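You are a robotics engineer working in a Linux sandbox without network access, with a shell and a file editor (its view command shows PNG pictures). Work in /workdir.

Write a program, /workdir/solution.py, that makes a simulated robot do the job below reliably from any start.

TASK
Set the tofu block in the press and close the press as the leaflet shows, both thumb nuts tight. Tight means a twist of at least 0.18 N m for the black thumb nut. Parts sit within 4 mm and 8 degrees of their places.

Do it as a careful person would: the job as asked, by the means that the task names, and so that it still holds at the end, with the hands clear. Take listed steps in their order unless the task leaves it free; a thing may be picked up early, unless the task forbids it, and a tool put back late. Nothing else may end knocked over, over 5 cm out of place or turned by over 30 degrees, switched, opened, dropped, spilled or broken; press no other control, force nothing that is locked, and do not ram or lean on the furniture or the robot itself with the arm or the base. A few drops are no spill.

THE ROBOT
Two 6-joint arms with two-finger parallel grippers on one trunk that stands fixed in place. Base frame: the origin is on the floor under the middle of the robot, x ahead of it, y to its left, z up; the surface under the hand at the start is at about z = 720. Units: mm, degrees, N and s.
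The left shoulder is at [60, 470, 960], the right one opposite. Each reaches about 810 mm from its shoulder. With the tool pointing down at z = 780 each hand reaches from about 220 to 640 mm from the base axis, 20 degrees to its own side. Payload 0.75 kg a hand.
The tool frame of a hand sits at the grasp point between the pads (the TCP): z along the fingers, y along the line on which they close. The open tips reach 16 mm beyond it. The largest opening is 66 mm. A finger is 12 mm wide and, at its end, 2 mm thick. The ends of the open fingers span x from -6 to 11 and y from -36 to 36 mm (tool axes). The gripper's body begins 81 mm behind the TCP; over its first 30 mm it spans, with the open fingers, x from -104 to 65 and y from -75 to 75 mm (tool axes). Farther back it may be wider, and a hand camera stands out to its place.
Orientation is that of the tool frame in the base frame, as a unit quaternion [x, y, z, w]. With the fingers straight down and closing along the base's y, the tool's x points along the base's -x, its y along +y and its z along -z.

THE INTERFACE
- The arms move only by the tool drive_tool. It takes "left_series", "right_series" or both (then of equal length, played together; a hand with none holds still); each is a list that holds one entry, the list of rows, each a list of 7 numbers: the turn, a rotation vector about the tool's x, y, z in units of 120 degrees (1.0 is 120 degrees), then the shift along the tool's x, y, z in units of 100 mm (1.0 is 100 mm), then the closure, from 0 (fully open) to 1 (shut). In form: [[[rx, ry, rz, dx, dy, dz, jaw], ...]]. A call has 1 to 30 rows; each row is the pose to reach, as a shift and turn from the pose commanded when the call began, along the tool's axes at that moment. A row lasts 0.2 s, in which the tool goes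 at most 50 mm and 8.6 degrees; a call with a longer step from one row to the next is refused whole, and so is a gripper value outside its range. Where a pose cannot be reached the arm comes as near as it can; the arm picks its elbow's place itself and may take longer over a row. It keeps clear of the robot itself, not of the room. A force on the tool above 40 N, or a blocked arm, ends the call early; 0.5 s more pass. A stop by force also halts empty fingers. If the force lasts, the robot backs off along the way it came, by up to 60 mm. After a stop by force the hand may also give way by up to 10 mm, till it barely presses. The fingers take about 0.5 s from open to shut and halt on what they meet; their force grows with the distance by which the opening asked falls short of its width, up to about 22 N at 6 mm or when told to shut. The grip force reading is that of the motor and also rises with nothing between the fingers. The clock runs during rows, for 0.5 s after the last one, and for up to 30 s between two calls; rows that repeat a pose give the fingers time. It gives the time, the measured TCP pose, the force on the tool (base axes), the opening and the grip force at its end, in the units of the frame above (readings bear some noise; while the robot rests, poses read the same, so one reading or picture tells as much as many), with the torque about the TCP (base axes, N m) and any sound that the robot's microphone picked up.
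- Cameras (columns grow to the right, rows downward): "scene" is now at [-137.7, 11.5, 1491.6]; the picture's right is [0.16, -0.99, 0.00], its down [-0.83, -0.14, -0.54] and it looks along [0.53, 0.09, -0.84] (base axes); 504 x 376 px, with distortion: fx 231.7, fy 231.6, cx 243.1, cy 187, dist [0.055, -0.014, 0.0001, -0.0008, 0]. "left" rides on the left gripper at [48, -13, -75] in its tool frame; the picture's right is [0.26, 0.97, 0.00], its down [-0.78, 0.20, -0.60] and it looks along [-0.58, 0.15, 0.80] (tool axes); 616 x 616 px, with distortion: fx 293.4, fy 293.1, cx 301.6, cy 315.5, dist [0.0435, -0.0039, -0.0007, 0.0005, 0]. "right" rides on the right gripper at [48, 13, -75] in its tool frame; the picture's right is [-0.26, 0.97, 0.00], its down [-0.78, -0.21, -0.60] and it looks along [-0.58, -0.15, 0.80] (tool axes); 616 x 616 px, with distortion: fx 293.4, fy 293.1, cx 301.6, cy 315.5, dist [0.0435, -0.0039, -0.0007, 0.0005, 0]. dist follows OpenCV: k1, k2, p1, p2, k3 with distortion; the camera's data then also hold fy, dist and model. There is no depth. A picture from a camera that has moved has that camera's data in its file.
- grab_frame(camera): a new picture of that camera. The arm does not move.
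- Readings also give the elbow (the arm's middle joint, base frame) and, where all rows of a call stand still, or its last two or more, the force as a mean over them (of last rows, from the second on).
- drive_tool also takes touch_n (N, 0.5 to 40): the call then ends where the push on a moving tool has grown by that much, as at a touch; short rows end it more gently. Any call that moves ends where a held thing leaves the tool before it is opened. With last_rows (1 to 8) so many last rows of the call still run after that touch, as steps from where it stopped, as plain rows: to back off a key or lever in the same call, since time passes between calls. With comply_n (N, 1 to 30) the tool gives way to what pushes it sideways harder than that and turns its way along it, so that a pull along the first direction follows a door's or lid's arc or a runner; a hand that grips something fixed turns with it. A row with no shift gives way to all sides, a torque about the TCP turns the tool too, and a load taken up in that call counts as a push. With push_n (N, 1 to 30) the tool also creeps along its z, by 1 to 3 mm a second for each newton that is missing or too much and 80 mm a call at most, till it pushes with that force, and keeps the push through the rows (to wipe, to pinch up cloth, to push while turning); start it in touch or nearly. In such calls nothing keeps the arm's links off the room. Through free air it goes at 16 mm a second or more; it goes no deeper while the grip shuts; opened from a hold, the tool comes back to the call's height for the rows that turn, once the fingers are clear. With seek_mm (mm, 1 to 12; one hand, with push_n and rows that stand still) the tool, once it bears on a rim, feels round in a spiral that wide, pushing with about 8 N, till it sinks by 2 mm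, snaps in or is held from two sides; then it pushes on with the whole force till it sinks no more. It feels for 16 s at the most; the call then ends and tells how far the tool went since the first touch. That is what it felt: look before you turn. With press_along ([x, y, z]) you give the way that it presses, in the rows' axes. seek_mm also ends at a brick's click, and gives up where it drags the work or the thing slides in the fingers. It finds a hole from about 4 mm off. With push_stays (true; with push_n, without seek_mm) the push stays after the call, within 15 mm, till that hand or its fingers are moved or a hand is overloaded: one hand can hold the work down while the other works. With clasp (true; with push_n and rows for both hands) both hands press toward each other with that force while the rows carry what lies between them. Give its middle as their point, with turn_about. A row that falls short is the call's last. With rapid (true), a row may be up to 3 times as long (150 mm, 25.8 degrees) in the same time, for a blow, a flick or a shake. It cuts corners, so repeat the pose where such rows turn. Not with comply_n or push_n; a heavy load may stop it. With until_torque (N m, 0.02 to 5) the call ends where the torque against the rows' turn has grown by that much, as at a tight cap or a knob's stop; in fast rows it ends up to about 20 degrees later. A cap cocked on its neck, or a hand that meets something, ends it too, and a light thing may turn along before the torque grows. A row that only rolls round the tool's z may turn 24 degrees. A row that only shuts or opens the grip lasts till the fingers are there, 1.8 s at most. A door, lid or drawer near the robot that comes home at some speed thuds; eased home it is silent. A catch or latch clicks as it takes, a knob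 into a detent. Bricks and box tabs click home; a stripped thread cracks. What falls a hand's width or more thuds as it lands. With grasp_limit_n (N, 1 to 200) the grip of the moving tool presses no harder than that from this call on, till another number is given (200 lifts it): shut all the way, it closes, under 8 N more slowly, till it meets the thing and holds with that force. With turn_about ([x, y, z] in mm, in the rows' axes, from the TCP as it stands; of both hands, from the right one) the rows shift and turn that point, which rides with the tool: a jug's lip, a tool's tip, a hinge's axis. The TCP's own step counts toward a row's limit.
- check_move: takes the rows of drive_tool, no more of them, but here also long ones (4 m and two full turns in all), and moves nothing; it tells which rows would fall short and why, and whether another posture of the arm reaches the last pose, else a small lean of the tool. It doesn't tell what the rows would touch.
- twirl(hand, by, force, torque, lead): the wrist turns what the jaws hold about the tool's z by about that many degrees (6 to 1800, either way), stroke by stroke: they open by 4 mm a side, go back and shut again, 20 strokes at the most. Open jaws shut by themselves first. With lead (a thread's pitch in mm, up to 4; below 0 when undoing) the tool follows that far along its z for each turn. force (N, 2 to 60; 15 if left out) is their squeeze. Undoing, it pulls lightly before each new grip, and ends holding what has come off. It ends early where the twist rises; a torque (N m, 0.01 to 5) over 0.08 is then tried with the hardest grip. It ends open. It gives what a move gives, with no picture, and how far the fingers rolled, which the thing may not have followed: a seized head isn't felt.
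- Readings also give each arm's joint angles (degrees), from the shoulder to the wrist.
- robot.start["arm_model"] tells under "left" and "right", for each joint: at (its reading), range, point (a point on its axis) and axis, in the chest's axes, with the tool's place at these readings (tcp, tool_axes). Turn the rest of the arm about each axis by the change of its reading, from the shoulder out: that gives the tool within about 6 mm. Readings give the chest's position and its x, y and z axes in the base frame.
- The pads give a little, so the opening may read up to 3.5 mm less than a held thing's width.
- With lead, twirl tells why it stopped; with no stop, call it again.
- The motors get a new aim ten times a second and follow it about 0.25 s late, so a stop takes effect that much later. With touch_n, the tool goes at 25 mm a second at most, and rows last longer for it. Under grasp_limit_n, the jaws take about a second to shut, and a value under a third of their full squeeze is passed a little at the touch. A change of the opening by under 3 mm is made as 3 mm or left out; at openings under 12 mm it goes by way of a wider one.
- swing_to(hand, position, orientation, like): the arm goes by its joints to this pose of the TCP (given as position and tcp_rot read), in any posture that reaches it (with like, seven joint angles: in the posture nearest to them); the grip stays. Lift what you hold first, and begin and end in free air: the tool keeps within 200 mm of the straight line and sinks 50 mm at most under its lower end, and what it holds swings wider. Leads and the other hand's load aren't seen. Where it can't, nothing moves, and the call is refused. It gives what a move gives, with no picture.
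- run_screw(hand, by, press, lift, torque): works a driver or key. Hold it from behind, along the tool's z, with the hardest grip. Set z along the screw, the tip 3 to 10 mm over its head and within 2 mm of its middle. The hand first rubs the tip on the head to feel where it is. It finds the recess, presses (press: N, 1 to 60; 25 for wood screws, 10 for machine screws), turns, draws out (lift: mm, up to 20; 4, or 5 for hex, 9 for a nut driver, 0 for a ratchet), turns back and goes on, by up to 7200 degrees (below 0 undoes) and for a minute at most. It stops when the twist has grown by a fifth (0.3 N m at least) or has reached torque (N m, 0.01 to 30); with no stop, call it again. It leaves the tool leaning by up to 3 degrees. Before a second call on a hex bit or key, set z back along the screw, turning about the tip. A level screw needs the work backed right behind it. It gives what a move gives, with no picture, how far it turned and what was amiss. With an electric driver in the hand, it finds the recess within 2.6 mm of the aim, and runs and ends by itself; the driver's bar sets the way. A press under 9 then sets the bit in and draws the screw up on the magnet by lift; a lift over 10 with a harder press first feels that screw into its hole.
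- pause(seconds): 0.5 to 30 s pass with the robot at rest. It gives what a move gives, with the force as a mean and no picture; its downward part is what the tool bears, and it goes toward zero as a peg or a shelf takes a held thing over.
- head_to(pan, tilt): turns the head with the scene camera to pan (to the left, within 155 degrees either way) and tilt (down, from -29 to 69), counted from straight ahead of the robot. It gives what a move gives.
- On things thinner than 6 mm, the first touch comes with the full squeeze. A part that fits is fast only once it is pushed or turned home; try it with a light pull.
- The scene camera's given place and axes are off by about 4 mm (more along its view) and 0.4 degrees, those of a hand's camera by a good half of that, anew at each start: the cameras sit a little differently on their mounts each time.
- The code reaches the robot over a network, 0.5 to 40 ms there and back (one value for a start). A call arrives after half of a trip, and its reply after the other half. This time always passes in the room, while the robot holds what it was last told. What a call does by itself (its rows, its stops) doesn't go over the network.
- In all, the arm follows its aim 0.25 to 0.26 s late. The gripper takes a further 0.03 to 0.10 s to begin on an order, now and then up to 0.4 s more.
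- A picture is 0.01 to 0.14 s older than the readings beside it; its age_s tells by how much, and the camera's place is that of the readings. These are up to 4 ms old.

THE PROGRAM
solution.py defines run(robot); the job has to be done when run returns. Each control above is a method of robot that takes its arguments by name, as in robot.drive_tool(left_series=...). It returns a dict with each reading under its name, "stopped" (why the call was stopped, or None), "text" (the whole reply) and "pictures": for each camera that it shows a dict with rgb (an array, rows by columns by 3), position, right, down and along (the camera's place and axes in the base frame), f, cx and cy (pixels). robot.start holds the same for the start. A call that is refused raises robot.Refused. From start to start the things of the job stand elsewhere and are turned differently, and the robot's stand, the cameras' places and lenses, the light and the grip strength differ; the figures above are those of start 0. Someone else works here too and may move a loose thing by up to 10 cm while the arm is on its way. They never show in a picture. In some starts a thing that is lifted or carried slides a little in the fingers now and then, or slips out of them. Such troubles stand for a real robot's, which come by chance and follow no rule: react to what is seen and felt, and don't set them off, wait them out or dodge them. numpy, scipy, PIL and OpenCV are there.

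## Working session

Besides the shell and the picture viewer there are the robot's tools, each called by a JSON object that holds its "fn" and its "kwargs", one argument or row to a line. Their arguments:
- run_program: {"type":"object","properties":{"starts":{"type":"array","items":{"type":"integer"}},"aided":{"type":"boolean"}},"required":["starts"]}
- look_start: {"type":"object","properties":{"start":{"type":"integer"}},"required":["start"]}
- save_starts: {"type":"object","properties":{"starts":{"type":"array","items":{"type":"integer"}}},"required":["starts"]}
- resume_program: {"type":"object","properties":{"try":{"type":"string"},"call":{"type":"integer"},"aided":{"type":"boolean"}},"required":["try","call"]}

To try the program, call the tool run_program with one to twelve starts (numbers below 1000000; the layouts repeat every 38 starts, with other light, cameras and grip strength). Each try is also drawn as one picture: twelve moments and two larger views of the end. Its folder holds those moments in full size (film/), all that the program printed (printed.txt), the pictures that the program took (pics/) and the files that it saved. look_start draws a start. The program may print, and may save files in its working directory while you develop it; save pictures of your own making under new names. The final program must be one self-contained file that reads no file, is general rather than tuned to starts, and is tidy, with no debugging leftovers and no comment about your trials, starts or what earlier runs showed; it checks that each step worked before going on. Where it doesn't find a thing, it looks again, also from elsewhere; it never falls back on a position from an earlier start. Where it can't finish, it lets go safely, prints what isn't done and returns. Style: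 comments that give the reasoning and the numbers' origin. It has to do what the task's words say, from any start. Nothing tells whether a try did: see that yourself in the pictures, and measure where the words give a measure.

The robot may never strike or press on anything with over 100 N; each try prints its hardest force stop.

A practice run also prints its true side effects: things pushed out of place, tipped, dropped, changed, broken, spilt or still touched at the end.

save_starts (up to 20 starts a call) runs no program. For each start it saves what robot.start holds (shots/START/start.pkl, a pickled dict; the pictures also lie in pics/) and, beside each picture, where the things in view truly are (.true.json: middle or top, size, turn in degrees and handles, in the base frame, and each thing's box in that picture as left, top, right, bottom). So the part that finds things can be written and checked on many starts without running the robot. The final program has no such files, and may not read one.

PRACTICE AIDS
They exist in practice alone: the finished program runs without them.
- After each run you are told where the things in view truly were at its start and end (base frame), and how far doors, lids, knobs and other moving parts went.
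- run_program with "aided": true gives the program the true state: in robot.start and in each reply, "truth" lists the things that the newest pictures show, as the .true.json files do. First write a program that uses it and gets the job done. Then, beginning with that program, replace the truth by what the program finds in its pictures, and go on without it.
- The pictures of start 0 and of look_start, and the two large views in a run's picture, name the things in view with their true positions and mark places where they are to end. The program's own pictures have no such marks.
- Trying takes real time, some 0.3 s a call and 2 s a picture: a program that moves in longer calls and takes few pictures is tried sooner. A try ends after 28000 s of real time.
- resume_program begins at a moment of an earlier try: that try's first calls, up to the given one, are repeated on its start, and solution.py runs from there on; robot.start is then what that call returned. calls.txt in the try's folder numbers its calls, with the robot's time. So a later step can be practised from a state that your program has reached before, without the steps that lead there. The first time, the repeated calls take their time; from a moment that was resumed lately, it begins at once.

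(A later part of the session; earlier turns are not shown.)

```bash
cd /workdir && cat src/c_shapes.py src/d_see.py
```

```text
# ---------------------------------------------------------------- what the things look like

# Each frame has its origin in the middle of the thing's underside, x along its length.
# The sizes were measured in pictures of the hand cameras.
POST_X, POST_TOP, FLOOR = 76.0, 107.0, 6.0
FOOT = 0.6                                                  # where a lower edge shows, in its own shadow

# Colour by which a thing differs from the grey around it (weights of red, green, blue).
GREEN, WOOD, CREAM = (-0.5, 1, -0.5), (0.7, 0, -0.7), (0.6, 0.5, -0.8)
LIGHT, DARK = (0.33, 0.33, 0.33), (-0.33, -0.33, -0.33)


def rectangle(half_x, half_y, x=0, y=0):
    return np.array([[1, 1], [-1, 1], [-1, -1], [1, -1]]) * [half_x, half_y] + np.array([x, y], float)


def circle(radius, x=0, y=0, n=24):
    a = np.arange(n) * 2 * np.pi / n
    return np.c_[x + radius * np.cos(a), y + radius * np.sin(a)]


def rounded(half_x, half_y, radius):
    arc = np.r_[circle(radius, n=16), [[radius, 0]]]
    return np.concatenate([corner + arc[4 * k:4 * k + 5]
                           for k, corner in enumerate(rectangle(half_x - radius, half_y - radius))])


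def level(outline, z):
    return np.c_[outline, np.full(len(outline), float(z))]


class Shape:
    """Sharp edges, round rods (whose outline depends on the view) and the convex solids that hide them."""

    def __init__(self, tone, toned_below=np.inf):
        self.tone, self.toned_below = np.array(tone, float), toned_below
        self.lines, self.rods, self.solids = [], [], []
        self.planes, self.firsts = np.zeros((0, 4)), []

    def path(self, points):
        points = np.array(points, float)
        self.lines += zip(points[:-1], points[1:])

    def loop(self, outline, z):
        self.path(level(np.r_[outline, outline[:1]], z))

    def rod(self, a, b, radius):
        self.rods.append((np.array(a, float), np.array(b, float), radius))

    def hull(self, points):
        self.solids.append(np.array(points, float))
        self.firsts.append(len(self.planes))
        self.planes = np.r_[self.planes, np.unique(ConvexHull(points).equations.round(5), axis=0)]
        corners = np.concatenate(self.solids)
        self.low, self.high = corners.min(0), corners.max(0)

    def prism(self, outline, z0, z1):
        self.hull(np.r_[level(outline, z0), level(outline, z1)])

    def box(self, outline, z0, z1, uprights=True):
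        self.loop(outline, z0)
        self.loop(outline, z1)
        if uprights:
            self.lines += zip(level(outline, z0), level(outline, z1))
        self.prism(outline, z0, z1)

    def edges(self, eye):
        """Start and end of each edge, with the rods' outlines as seen from the eye."""
        outlines = []
        for a, b, radius in self.rods:
            axis = unit(b - a)
            toward = eye - a - axis * ((eye - a) @ axis)
            near = min(radius / np.linalg.norm(toward), 1.0)
            aside = np.cross(axis, unit(toward)) * np.sqrt(1 - near * near)
            outlines += [np.array([a, b]) + radius * (near * unit(toward) + k * aside) for k in (1, -1)]
        return np.array(self.lines + outlines)

    def cast(self, T, rays):
        """How far rays from the origin go till they hit the shape at the pose T."""
        eye, rays = inv(T)[:3, 3], rays @ T[:3, :3]
        middle = (self.low + self.high) / 2 - eye
        near = middle @ middle - np.maximum(rays @ middle, 0) ** 2 < np.sum((self.high - self.low) ** 2) / 4
        distance = np.full(len(rays), np.inf)
        if near.any():
            rate = rays[near] @ self.planes[:, :3].T + 1e-12
            t = -(self.planes[:, :3] @ eye + self.planes[:, 3]) / rate
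            enter = np.maximum.reduceat(np.where(rate < 0, t, 0), self.firsts, axis=1)
            leave = np.minimum.reduceat(np.where(rate > 0, t, np.inf), self.firsts, axis=1)
            distance[near] = np.where(enter < leave, enter, np.inf).min(1)
        return distance

    def distance(self, points):
        """About how far the nearest of some points is from the solids (below 0: inside)."""
        points = points[np.all((points > self.low - 30) & (points < self.high + 30), axis=1)]
        return np.maximum.reduceat(points @ self.planes[:, :3].T + self.planes[:, 3], self.firsts, axis=1).min(initial=30)

    @cached_property
    def cloud(self):
        """Points about 4 mm apart along the solids' edges and across their faces."""
        points = []
        for solid in self.solids:
            for triangle in solid[ConvexHull(solid).simplices]:
                points += [np.linspace(a, b, 2 + int(np.linalg.norm(b - a) / 4)) for a, b in zip(triangle, triangle[[1, 2, 0]])]
        points = np.concatenate(points)
        return points[np.unique((points / 3).round(), axis=0, return_index=True)[1]]


def gap(a, T, b, U):
    """Room between the shape a at the pose T and the shape b at U, up to 30 mm."""
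    if np.linalg.norm(T[:3, 3] - U[:3, 3]) > 30 + sum(np.linalg.norm(np.maximum(-s.low, s.high)) for s in (a, b)):
        return 30
    return min(a.distance(apply(inv(T) @ U, b.cloud)), b.distance(apply(inv(U) @ T, a.cloud)))


def rests_shape():
    """The two rests of the cross bar, in the frame of the board on which they are fixed."""
    s = Shape(DARK)
    for x in (180, 270):
        s.box(rectangle(5, 30, x, 30), 9, 19)
    return s


def board_shape():
    s = rests_shape()
    s.box(rounded(340, 165, 16), 1.4, 9, uprights=False)
    return s


def base_shape():
    s = Shape(GREEN, toned_below=20)                        # the posts above that are steel
    outline, rim = rounded(100, 58, 8), 18.6
    s.loop(outline, 1)
    s.loop(outline, rim)
    s.loop(rounded(96.1, 54.1, 1.5), rim)
    s.prism(outline, 0, FLOOR)
    for k in (1, -1):
        s.prism(outline[k * outline[:, 0] > 95], 0, rim)
        s.prism(outline[k * outline[:, 1] > 53], 0, rim)
        x = k * POST_X
        s.rod((x, 0, 14), (x, 0, 105), 4)
        s.loop(circle(3, x, n=12), 106)
        s.hull(np.r_[level(circle(3.9, x, n=12), 0), level(circle(3.9, x, n=12), 105), level(circle(3, x, n=12), 106)])
        s.loop(circle(7.7, x), 14)
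        s.prism(circle(7.7, x, n=12), 0, 14)
        for rib in (rectangle(2.85, 16, k * 57), rectangle(10, 2.85, k * 34, 37), rectangle(10, 2.85, k * 34, -37)):
            s.box(rib, 6.5, 12.3)
    return s


def basket_shape():
    s = Shape(LIGHT)
    wall, slot, sill, top = 2.85, 16.1, 14, 46
    s.loop(rectangle(53, 33), FOOT)
    s.lines += zip(level(rectangle(53, 33), FOOT), level(rectangle(53, 33), top))
    s.prism(rectangle(53, 33), FOOT, 3)
    for k in (1, -1):
        s.prism(rectangle(wall / 2, 33, k * (53 - wall / 2)), FOOT, top)
        s.prism(rectangle(53, wall / 2, 0, k * (33 - wall / 2)), FOOT, sill)
        for j in (1, -1):
            s.prism(rectangle((53 - slot) / 2, wall / 2, k * (53 + slot) / 2, j * (33 - wall / 2)), FOOT, top)
        for x, y in ((53, 33), (53 - wall, 33 - wall)):
            half = [(0, y, sill), (k * slot, y, sill), (k * slot, y, top), (k * x, y, top)]
            s.path(half + [(a, -b, c) for a, b, c in half[::-1]])
    return s


def tofu_shape(width=56):
    s = Shape(CREAM)
    r = 2.4
    corners = rectangle(48 - r, width / 2 - r)
    for a, b in zip(corners, np.roll(corners, -1, 0)):
        s.rod((*a, r), (*b, r), r)
        s.rod((*a, 36 - r), (*b, 36 - r), r)
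        s.rod((*a, r), (*a, 36 - r), r)
    ways = grid(*[(-1, 0, 1)] * 3)
    s.hull((np.r_[level(corners, r), level(corners, 36 - r)][:, None] + r * unit(ways)).reshape(-1, 3))
    return s


def plate_shape():
    s = Shape(GREEN)
    s.box(rectangle(49.1, 29.1), 1, 6)
    s.box(rectangle(29.7, 7.7), 6, 27.3)
    return s


def bar_shape():
    s = Shape(WOOD)
    s.box(rectangle(94, 15), FOOT, 12)
    for k in (1, -1):
        s.loop(circle(5, k * POST_X), 12)
    return s


def collar_shape():
    s = Shape(LIGHT)
    s.box(circle(12.08, n=32), FOOT, 10, uprights=False)
    s.loop(circle(4.5), 10)
    s.rod((0, 0, FOOT), (0, 0, 10), 12.08)
    return s


def nut_shape():
    """A knob with six lobes on a round boss; its x points at a dale between two lobes."""
    s = Shape(DARK)
    ring = circle(1, n=48)
    radius = 17 - 0.95 * np.cos(np.arange(48) * np.pi / 4)[:, None]
    s.loop(ring * radius, 8)
    s.loop(ring * radius, 20.7)
    s.loop(ring * (radius - 1.9), 23.2)
    s.loop(circle(11.7), FOOT)
    s.rod((0, 0, FOOT), (0, 0, 8), 11.7)
    for x, y in circle(13, n=12)[1::2]:
        s.rod((x, y, 8), (x, y, 20.7), 5)
        s.prism(circle(4.9, x, y, 12), 8, 20.7)
    s.hull(np.r_[level(circle(15.9), 8), level(circle(15.9), 20.7), level(circle(14), 23.2)])
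    s.prism(circle(11.6), FOOT, 8)
    return s


def fingers_shape(opening):
    """Both fingers in the tool's frame: a thin wedge each, with a knuckle behind it."""
    s = Shape(DARK)
    tip, toe, heel = (8.07, 2.36, 15.75), (8.07, 0, 15.75), (-1.7, 0, 15.75)
    ridge, back = (18.28, 24.16, -35), (-23.76, 6.08, -45.2)
    wedge = [tip, toe, heel, ridge, (18.3, 5.5, -35), (-29, 7.4, -59), (-29, 27, -59), (18, 7.4, -59), (18, 27, -59)]
    knuckle = [(x, y, z) for y in (7, 27.5) for x, z in
               ((18.5, -37), (25.2, -44.5), (27.3, -50), (26.5, -55), (19, -61), (18, -81), (-22, -81), (-22, -59))]
    for side in (1, -1):
        def placed(points):
            return (np.array(points, float) + [0, opening / 2, 0]) * [1, side, 1]

        s.path(placed([ridge, tip]))
        s.path(placed([toe, heel, back]))
        s.hull(placed(wedge))
        s.hull(placed(knuckle))
    return s


@cache
def hand_shape(opening):
    """The fingers with the gripper's body, as the robot's description bounds it."""
    s = fingers_shape(opening)
    s.prism(rectangle(84.5, 75, -19.5), -111, -81)
    s.prism(rectangle(22, 36, 48), -100, -62)               # the camera, on either hand
    return s


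# ---------------------------------------------------------------- fitting a shape to a picture

class Picture:
    """A picture, with the poses (in the camera's frame) of all that may hide something in it."""

    def __init__(self, data):
        self.image = cv2.GaussianBlur(data['rgb'].astype(np.float32), (0, 0), 0.6)
        self.image *= 125 / np.percentile(self.image[::4, ::4], 60)
        self.log = np.log(self.image + 12)
        some = self.log[::4, ::4].reshape(-1, 3)
        balanced = self.log - np.median(some - some.mean(1, keepdims=True), axis=0)
        self.hue = np.maximum(balanced.max(2) - balanced.min(2) - 0.12, 0)
        self.focal, self.centre = np.array([data['f'], data['fy']]), np.array([data['cx'], data['cy']])
        self.dist = data['dist']
        self.size = np.array(self.image.shape[1::-1])
        self.blocks = []

    def project(self, points):
        depth = np.maximum(points[..., 2], 1.0)
        x, y = np.clip(points[..., 0] / depth, -2, 2), np.clip(points[..., 1] / depth, -2, 2)
        k1, k2, p1, p2 = self.dist[:4]
        r2 = x * x + y * y
        gain = 1 + k1 * r2 + k2 * r2 * r2
        return self.centre + self.focal * np.stack([x * gain + 2 * p1 * x * y + p2 * (r2 + 2 * x * x),
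                                                    y * gain + p1 * (r2 + 2 * y * y) + 2 * p2 * x * y], -1)

    def inside(self, pixels, margin=4):
        return np.all((pixels > margin) & (pixels < self.size - 1 - margin), axis=-1)

    def hidden(self, rays):
        """How far the rays go till something else is in their way."""
        return np.min([np.full(len(rays), np.inf)] + [shape.cast(T, rays) for shape, T in self.blocks], axis=0)

    def samples(self, shape, T, gap=4):
        """Points on the edges that can be seen, about gap pixels apart: in the shape's frame, as
        pixels, with the edge's normal in the picture, and with the side (1, -1) on which the thing
        lies where the edge is part of its outline (else 0)."""
        edges = shape.edges(inv(T)[:3, 3])
        ends = apply(T, edges)
        length = np.linalg.norm(edges[:, 1] - edges[:, 0], axis=1) * self.focal[0] / np.maximum(ends[:, :, 2].mean(1), 60)
        total = np.cumsum(length)
        along = np.arange(gap / 2, total[-1], gap)
        which = np.searchsorted(total, along)
        way = edges[which, 1] - edges[which, 0]
        own = edges[which, 1] - way * ((total[which] - along) / length[which])[:, None]
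        points = apply(T, own)
        keep = (points[:, 2] > 15) & self.inside(self.project(points))
        own, points, which, way = own[keep], points[keep], which[keep], unit(way[keep]) @ T[:3, :3].T
        pixels = self.project(points)
        normals = unit(self.project(points + 0.1 * way) - pixels)[:, ::-1] * [-1, 1]
        aside = unit(np.cross(points, way))
        aside *= np.sign(np.sum((self.project(points + 0.1 * aside) - pixels) * normals, axis=1))[:, None]

        # A ray just to each side of the edge tells what lies there.
        distance = np.linalg.norm(points, axis=1)
        step = aside * np.maximum(0.35, distance / 400)[:, None]
        rays = unit(np.r_[points + step, points - step])
        wide = unit(np.r_[points + 4 * step, points - 4 * step])
        mine, others = shape.cast(T, rays).reshape(2, -1), self.hidden(wide).reshape(2, -1)
        beyond = mine.max(0) - distance
        keep = (others.min(0) > distance - 4) & (beyond > np.where(which < len(shape.lines), -0.8, 4))
        side = (np.isfinite(mine[0]).astype(int) - np.isfinite(mine[1])) * (own[:, 2] < shape.toned_below)
        return own[keep], pixels[keep], normals[keep], side[keep]

    def feature(self, tone):
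        """How much of a thing's colour each pixel has, whatever the strength of the light."""
        colour = self.log @ np.array(tone, np.float32)
        return colour - self.hue if tone[0] == tone[1] == tone[2] else colour      # white and black have no hue

    def rates(self, T, own, normals):
        """How far edge points go along their normals in the picture as the shape shifts and turns."""
        points = apply(T, own)
        rate = normals * self.focal / points[:, 2:]
        rate = np.c_[rate, -np.sum(rate * points[:, :2], axis=1) / points[:, 2]] @ T[:3, :3]
        return np.c_[rate, np.radians(np.cross(own, rate))]

    def scan(self, shape, poses, moves, blur, costs=0):
        """Of the given poses, each changed by each of the small moves, the one whose outline lies
        best on a rise of the thing's colour. Returns a score (1 at most) and that pose."""
        smooth = cv2.GaussianBlur(self.feature(shape.tone), (0, 0), blur)
        rise = np.dstack([cv2.Sobel(smooth, -1, 1, 0), cv2.Sobel(smooth, -1, 0, 1)]) * blur / 3
        rise /= np.linalg.norm(rise, axis=2, keepdims=True) + 0.06
        best = (0, None)
        for T in poses:
            own, _, normals, side = self.samples(shape, T, 2 * blur)
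            own, normals = own[side != 0], (normals * side[:, None])[side != 0]
            if len(own) >= 5:
                points = apply(T, own + moves[:, None, :3] + np.cross(np.radians(moves[:, None, 3:]), own))
                found = cv2.remap(rise, self.project(points).astype(np.float32), None, cv2.INTER_LINEAR)
                score = np.sum(found * normals, axis=(1, 2)) / (len(own) + 3) - costs
                if score.max() > best[0]:
                    best = (score.max(), T @ from_six(moves[score.argmax()]))
        return best

    def near(self, shape, T, spread):
        """Scan for a shape about the pose T, as far as the covariance of that pose allows: along
        the four ways in which its doubt shows most in the picture, from coarse to fine."""
        own, _, normals, side = self.samples(shape, T, 5)
        if np.count_nonzero(side) < 6:
            return None
        root = np.linalg.cholesky(spread)
        _, pixels, ways = np.linalg.svd(self.rates(T, own, normals)[side != 0] @ root, full_matrices=False)
        pixels, ways = pixels[:4] / np.sqrt(np.count_nonzero(side)), ways[:4] @ root.T
        halves, centre = 3 * pixels + 1, np.zeros(4)
        while True:
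            step = max(1.0, halves[0] / 12, halves.prod() ** 0.25 / 4)
            sigmas = centre + grid(*[span(half, step) for half in halves]) / pixels
            _, best = self.scan(shape, [T], sigmas @ ways, 1.3 * step, 0.01 * np.sum(sigmas ** 2, axis=1))
            if best is None or step < 1.6:
                return best
            centre = np.linalg.lstsq(ways.T, to_six(inv(T) @ best), rcond=None)[0]
            halves = np.minimum(halves, 2 * step)

    def snap(self, shape, pixels, normals, side, reach):
        """Offset along each normal to the likeliest edge in the picture, and whether there is one."""
        steps = np.arange(-reach - 1, reach + 1.01, 0.5)
        profile = 0
        for k in (-1, 0, 1):
            grid = (pixels + k * normals[:, ::-1] * [1, -1])[:, None] + steps[:, None] * normals[:, None]
            profile = profile + cv2.remap(self.image, grid.astype(np.float32), None, cv2.INTER_LINEAR,
                                          borderMode=cv2.BORDER_REPLICATE) / 3
        change = profile[:, 2:] - profile[:, :-2]
        toned = (np.log(profile[:, 2:] + 12) - np.log(profile[:, :-2] + 12)) @ shape.tone * side[:, None]
        strength = np.linalg.norm(change, axis=2) + (100 * np.maximum(toned, 0) if shape.tone.min() < 0 < shape.tone.max() else 0)
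        a, b, c = strength[:, :-2], strength[:, 1:-1], strength[:, 2:]
        right_way = (side[:, None] == 0) | (toned[:, 1:-1] > 0.008)
        offset = steps[2:-2] + 0.25 * (a - c) / np.minimum(a - 2 * b + c, -1e-6)
        score = np.where((b >= a) & (b > c) & (b > 4.5) & right_way,
                         np.sqrt(b) * np.exp(-(np.clip(offset, -99, 99) / reach) ** 2), 0)
        best = np.arange(len(score)), score.argmax(1)
        return offset[best], score[best] > 0

    def fit(self, shape, expected, spread, start=None, reaches=(6, 4, 3, 2)):
        """Pose of a shape whose edges best match the picture, given where it is expected and the
        covariance of that. Also returns the information that the picture holds on the pose, and the
        share of the edges that matched. None if too little of it is in view."""
        T, stiffness = expected if start is None else start, np.linalg.inv(spread)
        for reach in reaches:
            own, pixels, normals, side = self.samples(shape, T, 3 if reach < 4 else 5)
            if np.count_nonzero(side) < 10:
                return None
            offset, found = self.snap(shape, pixels, normals, side, reach)
            if reach > 4:
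                found &= side != 0
            goal = pixels + normals * (offset * found)[:, None]
            for _ in range(4):
                points = apply(T, own)
                miss = np.sum((self.project(points) - goal) * normals, axis=1)
                rate = self.rates(T, own, normals)
                # Neighbours err alike, so many points count less than their number; the shapes
                # are true to about 0.2 mm, which matters close by.
                weight = found / (1 + (miss / (0.25 * reach)) ** 2) / (0.5 + (0.2 * self.focal[0] / points[:, 2]) ** 2)
                weight *= 150 / (150 + found.sum())
                information = rate.T @ (rate * weight[:, None])
                T = T @ from_six(-np.linalg.solve(information + stiffness, rate.T @ (weight * miss)
                                                  + stiffness @ to_six(inv(expected) @ T)))
        good = found & (np.abs(miss) < 0.7 + 0.2 * self.focal[0] / points[:, 2])
        return T, information, 0.75 * good[side != 0].mean() + 0.25 * good.mean()
```

```bash
cd /workdir && cat src/e_world.py
```

```text
# ---------------------------------------------------------------- where things and hands truly are

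TABLE, BOARD_TOP = 720.0, 729.0
# Shape, and the turn after which the thing looks the same (0: any).
KINDS = {'board': (board_shape, 360), 'base': (base_shape, 180), 'bar': (bar_shape, 180), 'basket': (basket_shape, 180),
         'tofu': (tofu_shape, 180), 'plate': (plate_shape, 180), 'nut': (nut_shape, 60), 'collar': (collar_shape, 0)}

# An arm's errors and their standard deviations: the joints' zeros, the part of these that changes
# from pose to pose, the sag under the arm's weight, and the camera's seat on the hand.
ZERO, SLACK, SAG, SEAT = slice(0, 6), slice(6, 12), slice(12, 18), slice(18, 24)
ARM_DOUBT = np.array([1, 1.5, 1.5, 2.5, 2.5, 2.5] + [0.12, 0.15, 0.2, 0.2, 0.2, 0.2]
                     + [0, 0.5, 0.5, 0.5, 0.5, 0] + [2.5, 2, 3, 0.25, 0.25, 0.25])


def gravity(q):
    """Torque of the arm's weight on each joint, as a share of its greatest."""
    fore = turn('y', q[1] + q[2])
    hand = fore @ turn('z', q[3]) @ turn('y', q[4])
    wrist = np.cross(hand[:, 2], [0, 0, -1])
    elbow = 0.83 * fore[0, 2] + 0.17 * wrist[1]
    return np.array([0, 0.6 * np.sin(np.radians(q[1] + 11)) + 0.4 * elbow, elbow, wrist @ fore[:, 2], wrist @ hand[:, 1], 0])


class Thing:
    def __init__(self, kind, first):
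        self.kind, self.slot = kind, slice(first, first + 6)
        self.shape, self.period = KINDS[kind][0](), KINDS[kind][1]
        self.T = None                                       # pose in the parent's frame, once it is found
        self.parent = None                                  # None for the room, an arm, or another thing
        self.seen = False                                   # in the newest picture
        self.sure = False                                   # a hand camera has confirmed it


class World:
    """A Kalman filter over the arms' errors and the things' poses, fed by the hand cameras."""

    def __init__(self, robot):
        self.robot = robot
        self.left, self.right = self.arms = [Arm(robot, 'left'), Arm(robot, 'right')]
        kinds = ['base', 'board', 'bar', 'plate', 'tofu', 'basket', 'nut', 'nut', 'collar', 'collar']
        self.things = [Thing(kind, 48 + 6 * n) for n, kind in enumerate(kinds)]
        self.base, self.board, self.bar, self.plate, self.tofu, self.basket = self.things[:6]
        self.nuts, self.collars = self.things[6:8], self.things[8:]
        self.x = np.zeros(48 + 6 * len(kinds))
        self.P = np.diag(np.r_[ARM_DOUBT, ARM_DOUBT, np.zeros(6 * len(kinds))] ** 2)
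        for n, arm in enumerate(self.arms):
            data = robot.start['pictures'][arm.side]
            axes = Rotation.from_matrix(np.c_[data['right'], data['down'], data['along']]).as_matrix()
            arm.slot, arm.looked_from = slice(24 * n, 24 * n + 24), arm.q
            arm.seat = inv(forward(arm.side, arm.q)) @ pose(data['position'], axes)

    # -- poses

    def joint_error(self, arm, q, x=None):
        e = (self.x if x is None else x)[arm.slot]
        return e[ZERO] + e[SLACK] + e[SAG] * gravity(q)

    def tool(self, arm, x=None):
        return forward(arm.side, arm.q + self.joint_error(arm, arm.q, x))

    def camera(self, arm, x=None):
        return self.tool(arm, x) @ from_six((self.x if x is None else x)[arm.slot][SEAT]) @ arm.seat

    def where(self, body, x=None):
        if body is None or isinstance(body, Arm):
            return np.eye(4) if body is None else self.tool(body, x)
        return self.where(body.parent, x) @ body.T @ from_six((self.x if x is None else x)[body.slot])

    def known(self):
        return [thing for thing in self.things if thing.T is not None]

    def put(self, thing, T, doubt, parent=None):
        """Start anew on a thing: it is at T in the room, give or take doubt, and moves with parent."""
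        thing.parent, thing.T = parent, inv(self.where(parent)) @ T
        self.x[thing.slot], self.P[thing.slot], self.P[:, thing.slot] = 0, 0, 0
        self.loosen(thing, doubt)

    def loosen(self, thing, doubt):
        self.P[thing.slot, thing.slot] += np.diag(np.square(doubt, dtype=float))

    # -- the filter

    def linear(self, arm, body):
        """A body's pose in an arm's camera, and how that changes with the filter's state."""
        T = inv(self.camera(arm)) @ self.where(body)
        used, link = set(range(arm.slot.start, arm.slot.stop)), body
        while link is not None:
            used |= set(range(link.slot.start, link.slot.stop))
            link = None if isinstance(link, Arm) else link.parent
        rate = np.zeros((6, len(self.x)))
        for k in used:
            x = self.x.copy()
            x[k] += 0.01
            rate[:, k] = to_six(inv(T) @ inv(self.camera(arm, x)) @ self.where(body, x)) / 0.01
        return T, rate

    def measure(self, picture, arm, body, shape, start=None, reaches=(6, 4, 3, 2), least=0.62):
        """Fit a body in the picture. If its edges match, and the pose is a likely one, learn from it."""
        expected, rate = self.linear(arm, body)
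        spread = rate @ self.P @ rate.T + 1e-6 * np.eye(6)
        if start is None:
            start = picture.near(shape, expected, spread)
        result = None if start is None else picture.fit(shape, expected, spread, start, reaches)
        if result is None:
            return False
        T, information, matched = result
        change = to_six(inv(expected) @ T)
        self.last = (matched, change @ np.linalg.solve(spread, change))
        if matched < least or change @ np.linalg.solve(spread, change) > 40:
            return False
        before = self.x.copy()
        for again in range(3):
            self.x = before + self.P @ rate.T @ np.linalg.solve(spread, change + rate @ (self.x - before))
            if np.abs(change).max() < 1.5:
                break
            expected, rate = self.linear(arm, body)
            spread, change = rate @ self.P @ rate.T + 1e-6 * np.eye(6), to_six(inv(expected) @ T)
        gain = self.P @ rate.T
        self.P -= gain @ np.linalg.solve(np.eye(6) + information @ spread, information) @ gain.T
        self.P = (self.P + self.P.T) / 2
        for thing in self.known():
            thing.T = thing.T @ from_six(self.x[thing.slot])
            self.x[thing.slot] = 0
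        return True

    def calibrate(self, arm, data):
        """Find the camera's seat from the outline of the open fingers."""
        picture, fingers = Picture(data), fingers_shape(arm.opening)
        T = inv(self.camera(arm)) @ self.tool(arm)
        _, start = picture.scan(fingers, [T], grid(span(7, 0.7), span(6, 0.7), span(9, 1), [0], [0], [0]), 2)
        return self.measure(picture, arm, arm, fingers, start, (5, 4, 3, 2), 0.8)

    def blocks(self, view, thing, head=False):
        return [(other.shape, view @ self.where(other)) for other in self.known()
                if other not in (thing, self.board) and (other.sure or head)]

    def stage(self, picture, arm, thing):
        """Tell the picture what may hide the thing."""
        view = inv(self.camera(arm))
        picture.blocks = self.blocks(view, thing) + [(picture.fingers, view @ self.tool(arm))]

    def observe(self, arm, data):
        """Take in a picture: follow up all known things in it."""
        keep = 0.9 * np.exp(-np.abs(arm.q - arm.looked_from).max() / 25)
        arm.looked_from, slack = arm.q, np.arange(len(self.x))[arm.slot][SLACK]
        self.x[slack] *= keep
        self.P[slack] *= keep
        self.P[:, slack] *= keep
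        self.P[slack, slack] += (1 - keep ** 2) * ARM_DOUBT[SLACK] ** 2
        picture = Picture(data)
        picture.fingers = fingers_shape(arm.opening)
        for thing in self.known():
            self.stage(picture, arm, thing)
            self.last = None
            thing.seen = self.large(picture, thing, inv(self.camera(arm)) @ self.where(thing)) and self.measure(
                picture, arm, thing, thing.shape, least=0.62 if thing.sure else 0.7)
            thing.sure |= thing.seen
            thing.last = self.last
        return picture

    # -- finding things

    def resting(self, thing, T):
        """A thing at T set level on what lies under it, and how sure its height and tilt then are."""
        x, y, yaw = T[0, 3], T[1, 3], yaw_of(T)
        if thing is self.board:
            return flat(x, y, TABLE, yaw), [40, 40, 0.1, 0.02, 0.02, 2]
        if thing is self.base:
            return flat(x, y, BOARD_TOP, yaw), [10, 10, 0.1, 0.03, 0.03, 8]
        if thing is self.bar:                               # on its rests, or beside them
            return flat(x, y, BOARD_TOP + 9, yaw), [10, 10, 3, 0.5, 0.5, 8]
        inside = self.on_board(T[:3, 3])
        if inside > 14 or inside < -np.linalg.norm(thing.shape.high[:2]) - 4:
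            return flat(x, y, BOARD_TOP if inside > 0 else TABLE, yaw), [10, 10, 0.3, 0.2, 0.2, 8]
        return flat(x, y, (BOARD_TOP + TABLE) / 2, yaw), [10, 10, 4, 10, 10, 8]

    def on_board(self, points):
        """How far points lie within the board's outline."""
        return np.min([340, 165] - np.abs(apply(inv(self.where(self.board)), points)[..., :2]), axis=-1)

    def blobs(self, picture, view, thing):
        """Places where a patch of the thing's size and colour stands out, each with how plainly."""
        core = thing.shape.high[1]
        radius = np.linalg.norm(thing.shape.high[:2]) if thing.period > 60 else core
        cell = 4.0 if radius > 90 else 2.5
        xs, ys = 430 + span(270, cell), span(300 if thing is self.base else 560, cell)
        points = level(grid(xs, ys), BOARD_TOP + min(thing.shape.high[2] / 2, 20))
        seen = apply(view, points)
        pixels = picture.project(seen)
        valid = picture.inside(pixels)
        valid[valid] = picture.hidden(unit(seen[valid])) > np.linalg.norm(seen[valid], axis=1) + 25
        valid = cv2.erode(valid.reshape(len(xs), -1).astype(np.float32), np.ones((5, 5)))
        colour = cv2.remap(picture.feature(thing.shape.tone), pixels.reshape(len(xs), -1, 2).astype(np.float32), None, cv2.INTER_LINEAR)

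        # Keep only what is narrower than the thing, with board and table each on its own level.
        square, parts = np.ones((2 * int((1.3 * core + 8) / cell) + 1,) * 2), [valid > 0]
        if self.board.T is not None:
            eye = inv(view)[:3, 3]
            inside = self.on_board(eye + (points - eye) * (BOARD_TOP - eye[2]) / (points[0, 2] - eye[2])).reshape(valid.shape)
            parts = [(valid > 0) & (inside > 0), (valid > 0) & (inside <= 0)]
        ground = [cv2.dilate(cv2.erode(np.where(part, cv2.GaussianBlur(colour, (0, 0), 1), 9), square), square) for part in parts]
        colour = np.select(parts, [np.maximum(colour - g, 0) for g in ground])
        x, y = np.meshgrid(span(1.2 * radius + 14, cell), span(1.2 * radius + 14, cell))
        r = np.hypot(x, y)

        def mean(where):
            kernel = where.astype(np.float32) / where.sum()
            share = cv2.filter2D(valid, -1, kernel, borderType=cv2.BORDER_CONSTANT)
            return cv2.filter2D(colour * valid, -1, kernel, borderType=cv2.BORDER_CONSTANT) / (share + 1e-3), share

        # The patch must stand out from each side; a strip in the picture does so from two only.
        middle, share = mean(r <= core)
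        ring = (r > 1.1 * radius + 4) & (r < 1.2 * radius + 14)
        sides = [mean(ring & (a > 2 * np.abs(b))) for a, b in ((x, y), (-x, y), (y, x), (-y, x))]
        score = (middle - np.max([value * (part > 0.2) for value, part in sides], axis=0)) * share * (share > 0.45)
        if self.board.T is not None:                        # the leaflet and other tables lie beyond these bounds
            own = apply(inv(self.where(self.board)), points)
            score *= np.all(np.abs(own[:, :2]) < [460, 190], axis=1).reshape(score.shape)
        peaks = (score == cv2.dilate(score, np.ones((13, 13)))) & (score > 0.015)
        return sorted(zip(score[peaks], points[peaks.ravel()]), key=lambda pair: -pair[0])[:4]

    def candidates(self, picture, view, thing):
        """Poses at which the picture seems to show a thing, with their scores, the best first."""
        if thing is self.board:                             # the press stands on it, both along the table
            places, reach, size = [(1, self.where(self.base)[:3, 3])], 150, 150
            yaws = np.arange(-96, -83, 1)
        else:
            size = 2 * np.linalg.norm(thing.shape.high[:2])
            places, reach = self.blobs(picture, view, thing), 0.25 * size + 2
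            yaws = np.arange(0, thing.period or 1, 5 if thing.period > 60 else 10)
        found = []
        for plain, place in places:
            pixel = np.linalg.norm(apply(view, place)) / picture.focal[0]
            blur = max(0.8, 0.02 * size / pixel)
            shifts = span(reach, 1.2 * blur * pixel)
            poses = [view @ self.resting(thing, flat(*place, yaw))[0] for yaw in yaws]
            score, T = picture.scan(thing.shape, poses, grid(shifts, shifts, [0], [0], [0], [0]), blur)
            if T is not None:
                found.append((score * plain / (plain + 0.3), inv(view) @ T))
        return sorted(found, key=lambda pair: -pair[0])

    def overview(self, data):
        """Find what is missing in a picture of the head camera. That is too coarse for a fit, and
        its errors of place and axes shift all that it finds alike."""
        picture = Picture(data)
        view = inv(pose(data['position'], np.c_[data['right'], data['down'], data['along']]))
        common = np.zeros((len(self.x), 2))
        for thing in self.things:
            if thing.T is None and (thing is self.base or self.base.T is not None):
                picture.blocks = self.blocks(view, thing, True)
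                for score, T in self.candidates(picture, view, thing):
                    if score > 0.07 and not self.clashes(thing, T):
                        T, doubt = self.resting(thing, T)
                        self.put(thing, T, np.minimum(doubt, [4, 4, 99, 99, 99, 1 if thing is self.board else 8]))
                        common[thing.slot.start:thing.slot.start + 3] = T[:2, :3].T * [8, 6]
                        break
        self.P += common @ common.T

    def find(self, picture, arm, thing):
        """Search a hand camera's picture for a thing that isn't known, or isn't where it was."""
        view = inv(self.camera(arm))
        self.stage(picture, arm, thing)
        kept = thing.T, thing.parent, self.P.copy()
        for score, T in self.candidates(picture, view, thing):
            if score > 0.05 and self.in_view(picture, thing, view @ T) > 0.6 and not any(o.sure for o in self.clashes(thing, T)):
                self.put(thing, *self.resting(thing, T))
                if self.measure(picture, arm, thing, thing.shape, least=0.72):
                    thing.seen = thing.sure = True
                    for other in self.clashes(thing, self.where(thing)):
                        other.T = None
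                    return True
                thing.T, thing.parent, self.P = kept[0], kept[1], kept[2].copy()
        return False

    def review(self, picture, arm):
        """Search the picture for all loose things that are missing, or not where it should show them."""
        for thing in self.things:
            if thing.seen or thing.parent is not None or (thing is not self.base and self.base.T is None):
                continue
            self.stage(picture, arm, thing)
            if thing.T is None or (thing is not self.board and self.in_view(picture, thing, inv(self.camera(arm)) @ self.where(thing)) > 0.8):
                if not self.find(picture, arm, thing):
                    thing.T, thing.sure = thing.T if thing.sure or thing is self.base else None, False

    def large(self, picture, thing, T):
        """Does the thing, at the pose T in the camera, show large enough to be told?"""
        return thing.shape.high[1] * picture.focal[0] / np.linalg.norm(T[:3, 3]) > 7.5

    def in_view(self, picture, thing, T):
        """Share of a thing's top, at the pose T in the camera, that the picture would show."""
        shape = thing.shape
        points = apply(T, level(grid(*np.linspace(shape.low, shape.high, 7).T[:2]), min(shape.high[2], 30)))
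        return self.large(picture, thing, T) * np.mean(picture.inside(picture.project(points))
                                                       & (picture.hidden(unit(points)) > np.linalg.norm(points, axis=1)))

    def clashes(self, thing, T):
        """The known things in whose middle the thing would be at T."""
        def within(other):
            own = apply(inv(self.where(other)), T[:3, 3])
            return np.all(np.abs(own[:2]) < other.shape.high[:2] + 6) and -12 < own[2] < other.shape.high[2] - 3

        return [other for other in self.known() if self.board not in (thing, other) and other is not thing and within(other)]
```

```bash
cd /workdir && cat src/f_plan.py src/g_move.py
```

```text
# ---------------------------------------------------------------- how to hold things, and where

REACH = 592                                                 # of the wrist; it leaves the elbow 25 degrees of bend
TIP = np.array([2.0, 0, 15.75])                             # the middle between the fingertips

# Per kind: the width between the fingers, their opening before and after, and the grip's force.
# Tofu keeps a dent from 7 N on. The base is pinched aslant, so a hard grip would tip it.
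HOLD = {'base': (7, 26, (0, 6)), 'basket': (3, 22, (0, 200)), 'tofu': (46, 66, (44, 8.5, True)), 'plate': (16, 36, (0, 200)),
        'bar': (30, 50, (0, 200)), 'collar': (24, 42, (0, 200)), 'nut': (33, 52, (0, 200))}

# Height of each part's underside in the closed press: floor 6, basket's bottom 3, tofu 36,
# plate with rib 28, bar 12, collar 10. Then the height at which it first meets what guides it.
SEATS = {'basket': (6, 13), 'tofu': (9, 52), 'plate': (45, 52), 'bar': (73, POST_TOP), 'collar': (85, POST_TOP), 'nut': (95, POST_TOP)}

RESTS = rests_shape()
Route = namedtuple('Route', 'cost arm grip end')


@cache
def grips(kind):
    """Tool poses in a thing's frame, each with its cost, the cheapest first. The fingers may lean
    about the line on which they close, since the pads stay flat; leaning across it is a last resort."""
    leans, slants = (0, 6, -6, 12, -12, 18, -18, 24, -24, 30, -30), (0, 6, -6)
    if kind == 'base':                                      # by the middle of a long rim, leaning clear of the posts
        spots = [((x, 56 * k, 9), a, k * (1 if a else -1) * slant, abs(x) / 3 + slant)
                 for x in (0, 12, -12) for k in (1, -1) for a in (0, 180) for slant in (12, 18, 24, 30)]
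        leans, slants = (0, 6, -6), (0,)
    elif kind == 'basket':                                  # by a long wall, with most of it before the camera
        spots = [((32 * k, 31.5 * j, 27), 90 - 90 * k, 0, 0) for k in (1, -1) for j in (1, -1)]
    elif kind == 'bar':
        spots = [((x, 0, z), a, 0, abs(x) / 2.5 + 2 * z + 4) for x in (0, 12, -12, 24, -24) for z in (-2, 4) for a in (0, 180)]
    elif kind in ('tofu', 'plate'):                         # the tofu's fingers come to stand in the basket's slots
        spots = [((0, 0, 15 if kind == 'tofu' else 10), a, 0, 0) for a in (0, 180)]
    else:                                                   # a nut by two opposite dales
        spots = [((0, 0, 6 if kind == 'nut' else 2.5), a, 0, 0) for a in range(30, 390, 60 if kind == 'nut' else 15)]
        slants = (0,)
    tip = TIP * [0, 1, 1] if kind == 'nut' else TIP         # a nut has to lie on the wrist's axis
    found = [(cost + abs(lean) + 5 * abs(more),
              pose(point, turn('z', azimuth) @ turn('x', slant + more) @ turn('y', -lean) @ DOWN) @ pose(-tip))
             for point, azimuth, slant, cost in spots for lean in leans for more in slants]
    return sorted(found, key=lambda pair: pair[0])


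def alike(thing, T):
    """The poses in which a thing looks as it does at T."""
    return [T @ flat(0, 0, 0, yaw) for yaw in range(0, 360, 15 if thing.period < 180 else 180)]


class Planner(World):
    """Chooses the arm, the grip and the places for each move."""

    def seat(self, thing, post=0):
        """Where a part belongs, with the base where it is now."""
        return self.where(self.base) @ pose((post * POST_X, 0, SEATS[thing.kind][0]))

    def obstacles(self, but):
        return [(thing.shape, self.where(thing)) for thing in self.known() if thing is not but and thing is not self.board]

    def strain(self, arm, T, thing, obstacles):
        """Cost of having the open hand at T: for a stretched arm, a wrist near its stops, little room."""
        long, q = stretch(arm.side, T), backward(arm.side, T)
        if not 230 < long < REACH or abs(q[5]) > 158 or not 18 < q[4] < 120 or abs(q[3]) > 75:
            return np.inf
        hand = hand_shape(HOLD[thing.kind][1])
        board = self.where(self.board)
        room = min(gap(hand, T, *other) for other in obstacles + [(RESTS, board)])
        points = apply(inv(board) @ T, hand.cloud)
        room = min(room, np.min(205 + 0.25 * points[:, 2] - points[:, 1]))      # the leaflet leans back behind the board
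        if room < 2.5 or thing is self.bar and points[:, 2].min() < 9.5:
            return np.inf
        return 3 * max(0, 10 - room) + max(0, long - 575) / 3 + max(0, abs(q[5]) - 100) / 10

    def route(self, thing, start, goal, upright=False, obstacles=None):
        """The best arm, grip and goal pose to take a thing from start to goal, with the cost; or None."""
        obstacles, best = self.obstacles(thing) if obstacles is None else obstacles, None
        goals = [goal] if thing is self.base else alike(thing, goal)

        def strain(arm, T, G):                              # the hand must also clear the posts of a base that it holds
            return self.strain(arm, T @ G, thing, obstacles + [(thing.shape, T)] * (thing is self.base))

        for arm in self.arms:
            if max(np.linalg.norm(T[:2, 3] - SHOULDER[arm.side][:2]) for T in (start, goal)) > 780:
                continue
            for cost, G in grips(thing.kind):
                if best and cost >= best.cost or upright and cost > 0:
                    break
                ends = sorted((end for end in goals if stretch(arm.side, end @ G) < REACH),
                              key=lambda end: abs(backward(arm.side, end @ G)[5]))
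                cost += strain(arm, start, G) if ends else np.inf
                for end in ends[:12:1 + len(ends) // 8]:
                    if cost >= (best.cost if best else np.inf):
                        break
                    total = cost + strain(arm, end, G)
                    if total < (best.cost if best else np.inf):
                        best = Route(total, arm, G, end)
        return best

    def stopover(self, thing, goal, reserved=()):
        """A route to a free place on the board from which the goal (if any) can be reached in one go.
        The reserved shapes are kept clear, too."""
        board, start = self.where(self.board), self.where(thing)
        radius = np.linalg.norm(thing.shape.high[:2]) if thing.period > 60 else thing.shape.high[1]
        margin = min(radius, thing.shape.high[1] + 20) + 6
        places = apply(board, level(grid(span(340 - margin, 12), span(165 - margin, 12)), 9))
        taken = self.obstacles(thing) + list(reserved)
        taken += [(RESTS, board)]
        room = np.min([np.linalg.norm(np.maximum(np.abs(apply(inv(T), places) - (s.low + s.high) / 2) - (s.high - s.low) / 2, 0)[:, :2], axis=1)
                       for s, T in taken], axis=0) - radius

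        def beyond(points, arm):
            return np.maximum(np.linalg.norm(points[..., :2] - SHOULDER[arm.side][:2], axis=-1) - 565, 0)

        cost = np.min([beyond(places, arm) + beyond(start[:3, 3], arm) for arm in self.arms], axis=0)
        if goal is not None:
            cost += 2 * np.min([beyond(places, arm) + beyond(goal[:3, 3], arm) for arm in self.arms], axis=0)
        cost += 2 * np.maximum(35 - room, 0) + 0.03 * np.linalg.norm(places - start[:3, 3], axis=1) + np.where(room > 8, 0, np.inf)
        best = None
        for tried in range(30):
            k = cost.argmin()
            if cost[k] == np.inf or best and tried > 4:
                break
            cost[np.linalg.norm(places - places[k], axis=1) < 20] = np.inf
            for yaw in (0,) if thing.period < 180 else (0, 45, 90, 135):
                there = self.route(thing, start, flat(*places[k], yaw_of(start) + yaw))
                onward = there and (goal is None or self.route(thing, there.end, goal, thing.kind == 'nut', taken[:-1]))
                if onward:
                    there = there._replace(cost=there.cost + (0 if goal is None else onward.cost))
                    best = there if not best or there.cost < best.cost else best
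        return best

    def workable(self, T, reach):
        """With the base at T, can upright hands set the tofu and turn both nuts, and can the bar get there?"""
        def within(arm, point):
            return stretch(arm.side, downward(apply(T, point), 0)) < reach

        def far(arm, U):
            return np.linalg.norm(U[:2, 3] - SHOULDER[arm.side][:2])

        return (any(within(arm, (0, 0, 45)) and far(arm, self.where(self.tofu)) < 690 for arm in self.arms)
                and all(any(within(arm, (x, 0, POST_TOP + 25)) for arm in self.arms) for x in (POST_X, -POST_X))
                and any(max(far(arm, T), far(arm, self.where(self.bar))) < reach + 90 for arm in self.arms))

    def work_place(self):
        """The nearest workable place for the base, as a route, with the loose things that are in the way of it
        and the shapes that the base and the hand take on that way."""
        board, start = self.where(self.board), self.where(self.base)
        fixed = [(RESTS, board)] + [(self.bar.shape, self.where(self.bar))] * (self.bar.parent is None)
        loose = [thing for thing in self.known() if thing.parent is None and thing not in (self.base, self.board, self.bar)]
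        yaw = yaw_of(start) + wrap(yaw_of(board) - yaw_of(start), 180)
        goals = [flat(*place, yaw) for place in apply(board, level(grid(span(235, 8), span(104, 8)), 9))]
        goals = sorted((T for T in goals if self.workable(T, REACH - 9)), key=lambda T: np.linalg.norm(T[:3, 3] - start[:3, 3]))
        best = None
        for goal in goals[:60]:
            way = [flat(*(start[:3, 3] + f * (goal[:3, 3] - start[:3, 3])), yaw_of(start) + f * (yaw - yaw_of(start))) for f in (0.33, 0.67, 1)]
            if min(gap(self.base.shape, T, *other) for T in way for other in fixed) < 10:
                continue
            route = self.route(self.base, start, goal, obstacles=fixed[1:])
            if route:
                swept = [(self.base.shape, T) for T in way] + [(hand_shape(26), T @ route.grip) for T in [start] + way]
                blocking = [thing for thing in loose if min(gap(thing.shape, self.where(thing), *s) for s in swept) < 9]
                cost = route.cost / 2 + np.linalg.norm(goal[:3, 3] - start[:3, 3]) + 60 * len(blocking)
                if not best or cost < best[0]:
                    best = (cost, route, blocking, swept)
        return best and best[1:]


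# ---------------------------------------------------------------- moving hands and things

SAFE = 900.0                                                # height of the TCP at which a load clears the posts
SLIP = [0.7, 0.7, 0.7, 1.5, 1.5, 1.5]                       # how far a load may shift in the fingers between two pictures


class Setback(Exception):
    """A step has gone wrong in a way that another try may mend."""


def raised(T, height):
    return pose((0, 0, height)) @ T


class Hands(Planner):
    """Moves that go by what the cameras have shown."""

    def load(self, arm):
        return next((thing for thing in self.known() if thing.parent is arm), None)

    def look(self, arm):
        reply = self.robot.grab_frame(camera=arm.side)
        if self.load(arm):
            self.loosen(self.load(arm), SLIP)
        self.tofu.shape = tofu_shape(min(56, arm.opening + 1) if self.tofu.parent is arm else 56)     # it squashes
        self.review(self.observe(arm, reply['pictures'][arm.side]), arm)

    def joints(self, arm, T, roll=0.0):
        """The readings at which the tool truly is at T."""
        true = backward(arm.side, within_reach(arm.side, T, 599), roll)
        return true - self.joint_error(arm, true - self.joint_error(arm, true))

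    def go(self, arm, *poses, step=35.0, learn=0.3):
        """Straight from pose to pose."""
        path = [arm.q]
        for T in poses:
            path += arm.line(path[-1], self.joints(arm, T), step)
        if not arm.follow(path[1:], learn):
            raise Setback('the arm was stopped: ' + arm.reply['stopped'])

    def travel(self, arm, T):
        """Up, over all things and down to T; the other hand makes way first."""
        other = self.arms[arm is self.left]
        if np.linalg.norm(self.tool(other)[:3, 3] - parked(other.side)[:3, 3]) > 60:
            self.park(other)
        now = self.tool(arm)
        if np.linalg.norm(now[:2, 3] - T[:2, 3]) < 15 and np.linalg.norm(rotvec(inv(now) @ T)) < 12:
            return self.go(arm, T)
        self.go(arm, *[raised(U, SAFE - U[2, 3]) for U in (now, T) if U[2, 3] < SAFE], T)

    def park(self, arm):
        now = self.tool(arm)
        self.go(arm, raised(now, max(0, SAFE + 30 - now[2, 3])), parked(arm.side), step=42)

    def settle(self, arm, goal, point, within):
        """Bring a point of the tool plumb over its goal, and the tool to the goal's heading.

        The wrist does that alone: its joints stick far less than the big ones, and a millimetre
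        costs only 0.3 degrees of tilt.
        """
        for _ in range(5):
            def miss(wrist):
                q = np.r_[arm.q[:3], wrist]
                T = forward(arm.side, q + self.joint_error(arm, q))
                return np.r_[(apply(T, point) - apply(goal, point))[:2], rotvec(T @ inv(goal))[2]]

            now = miss(arm.q[3:])
            print('   settle', now.round(2), 'z', round(self.tool(arm)[2, 3] - goal[2, 3], 1))
            if np.linalg.norm(now) < within:
                return
            arm.follow([np.r_[arm.q[:3], arm.q[3:] - np.linalg.solve(slopes(miss, arm.q[3:]), now)]], learn=0.03)

    def sink(self, arm, goal, point, step=6.0):
        """Bring a point of the tool down to its goal, with the tool turned as it is. Returns how far short it stays."""
        now = self.tool(arm)
        self.go(arm, pose(apply(goal, point) - apply(now, point)) @ now, step=step, learn=0)
        miss = apply(self.tool(arm), point) - apply(goal, point)
        print('   sink', miss.round(2))
        return miss[2]

    def pick(self, arm, thing, G):
        """Take a thing with the grip G."""
        width, opening, force = HOLD[thing.kind]
        planned = self.where(thing)
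        depth = min(thing.shape.high[2], 46 if thing is self.basket else 19 if thing is self.base else 99) - apply(G, TIP)[2]
        self.travel(arm, planned @ G @ pose((0, 0, -depth - 45)))
        for height in (depth + 45, depth + 8):
            if height < depth + 45:
                self.go(arm, self.where(thing) @ G @ pose((0, 0, -height)), step=12)
            self.look(arm)
            if not thing.seen or np.linalg.norm(self.where(thing)[:3, 3] - planned[:3, 3]) > 15:
                raise Setback('the %s is not where it was' % thing.kind)
            arm.grip(opening)
        goal = self.where(thing) @ G
        self.settle(arm, goal @ pose((0, 0, -height)), TIP, 1.2)
        self.sink(arm, goal, TIP)
        arm.grip(*force)
        print('   gripped', arm.opening, arm.reply[arm.side + '_grip_force'])
        self.put(thing, self.where(thing), [2, 2, 1.5, 4, 4, 4], arm)

    def place(self, arm, thing, goal, entry):
        """Lower the load to a goal, which is a function of the newest pictures."""
        def tool_goal(height):
            return raised(goal(), height) @ inv(thing.T)

        self.look(arm)
        self.travel(arm, tool_goal(entry + 30))
        self.look(arm)
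        self.go(arm, tool_goal(entry + 5), step=8)
        self.look(arm)
        self.settle(arm, tool_goal(entry + 5), thing.T[:3, 3], 0.4)
        self.look(arm)
        self.settle(arm, tool_goal(entry + 5), thing.T[:3, 3], 0.4)
        self.sink(arm, tool_goal(max(entry - 6, -1)), thing.T[:3, 3], 3)
        self.look(arm)
        if entry > 8:
            self.sink(arm, tool_goal(-1), thing.T[:3, 3], 4)
            self.look(arm)

    def release(self, arm, thing, parent):
        self.put(thing, self.where(thing), [1, 1, 1.5, 1.5, 1.5, 1.5], parent)
        arm.grip(HOLD[thing.kind][1])
        self.go(arm, self.tool(arm) @ pose((0, 0, -60)), step=15)
        arm.grip(66)
        self.look(arm)


def parked(side):
    """Beside the board, out of the head camera's and the other hand's way."""
    return downward((300, 430 if side == 'left' else -430, 1000), 0)
```

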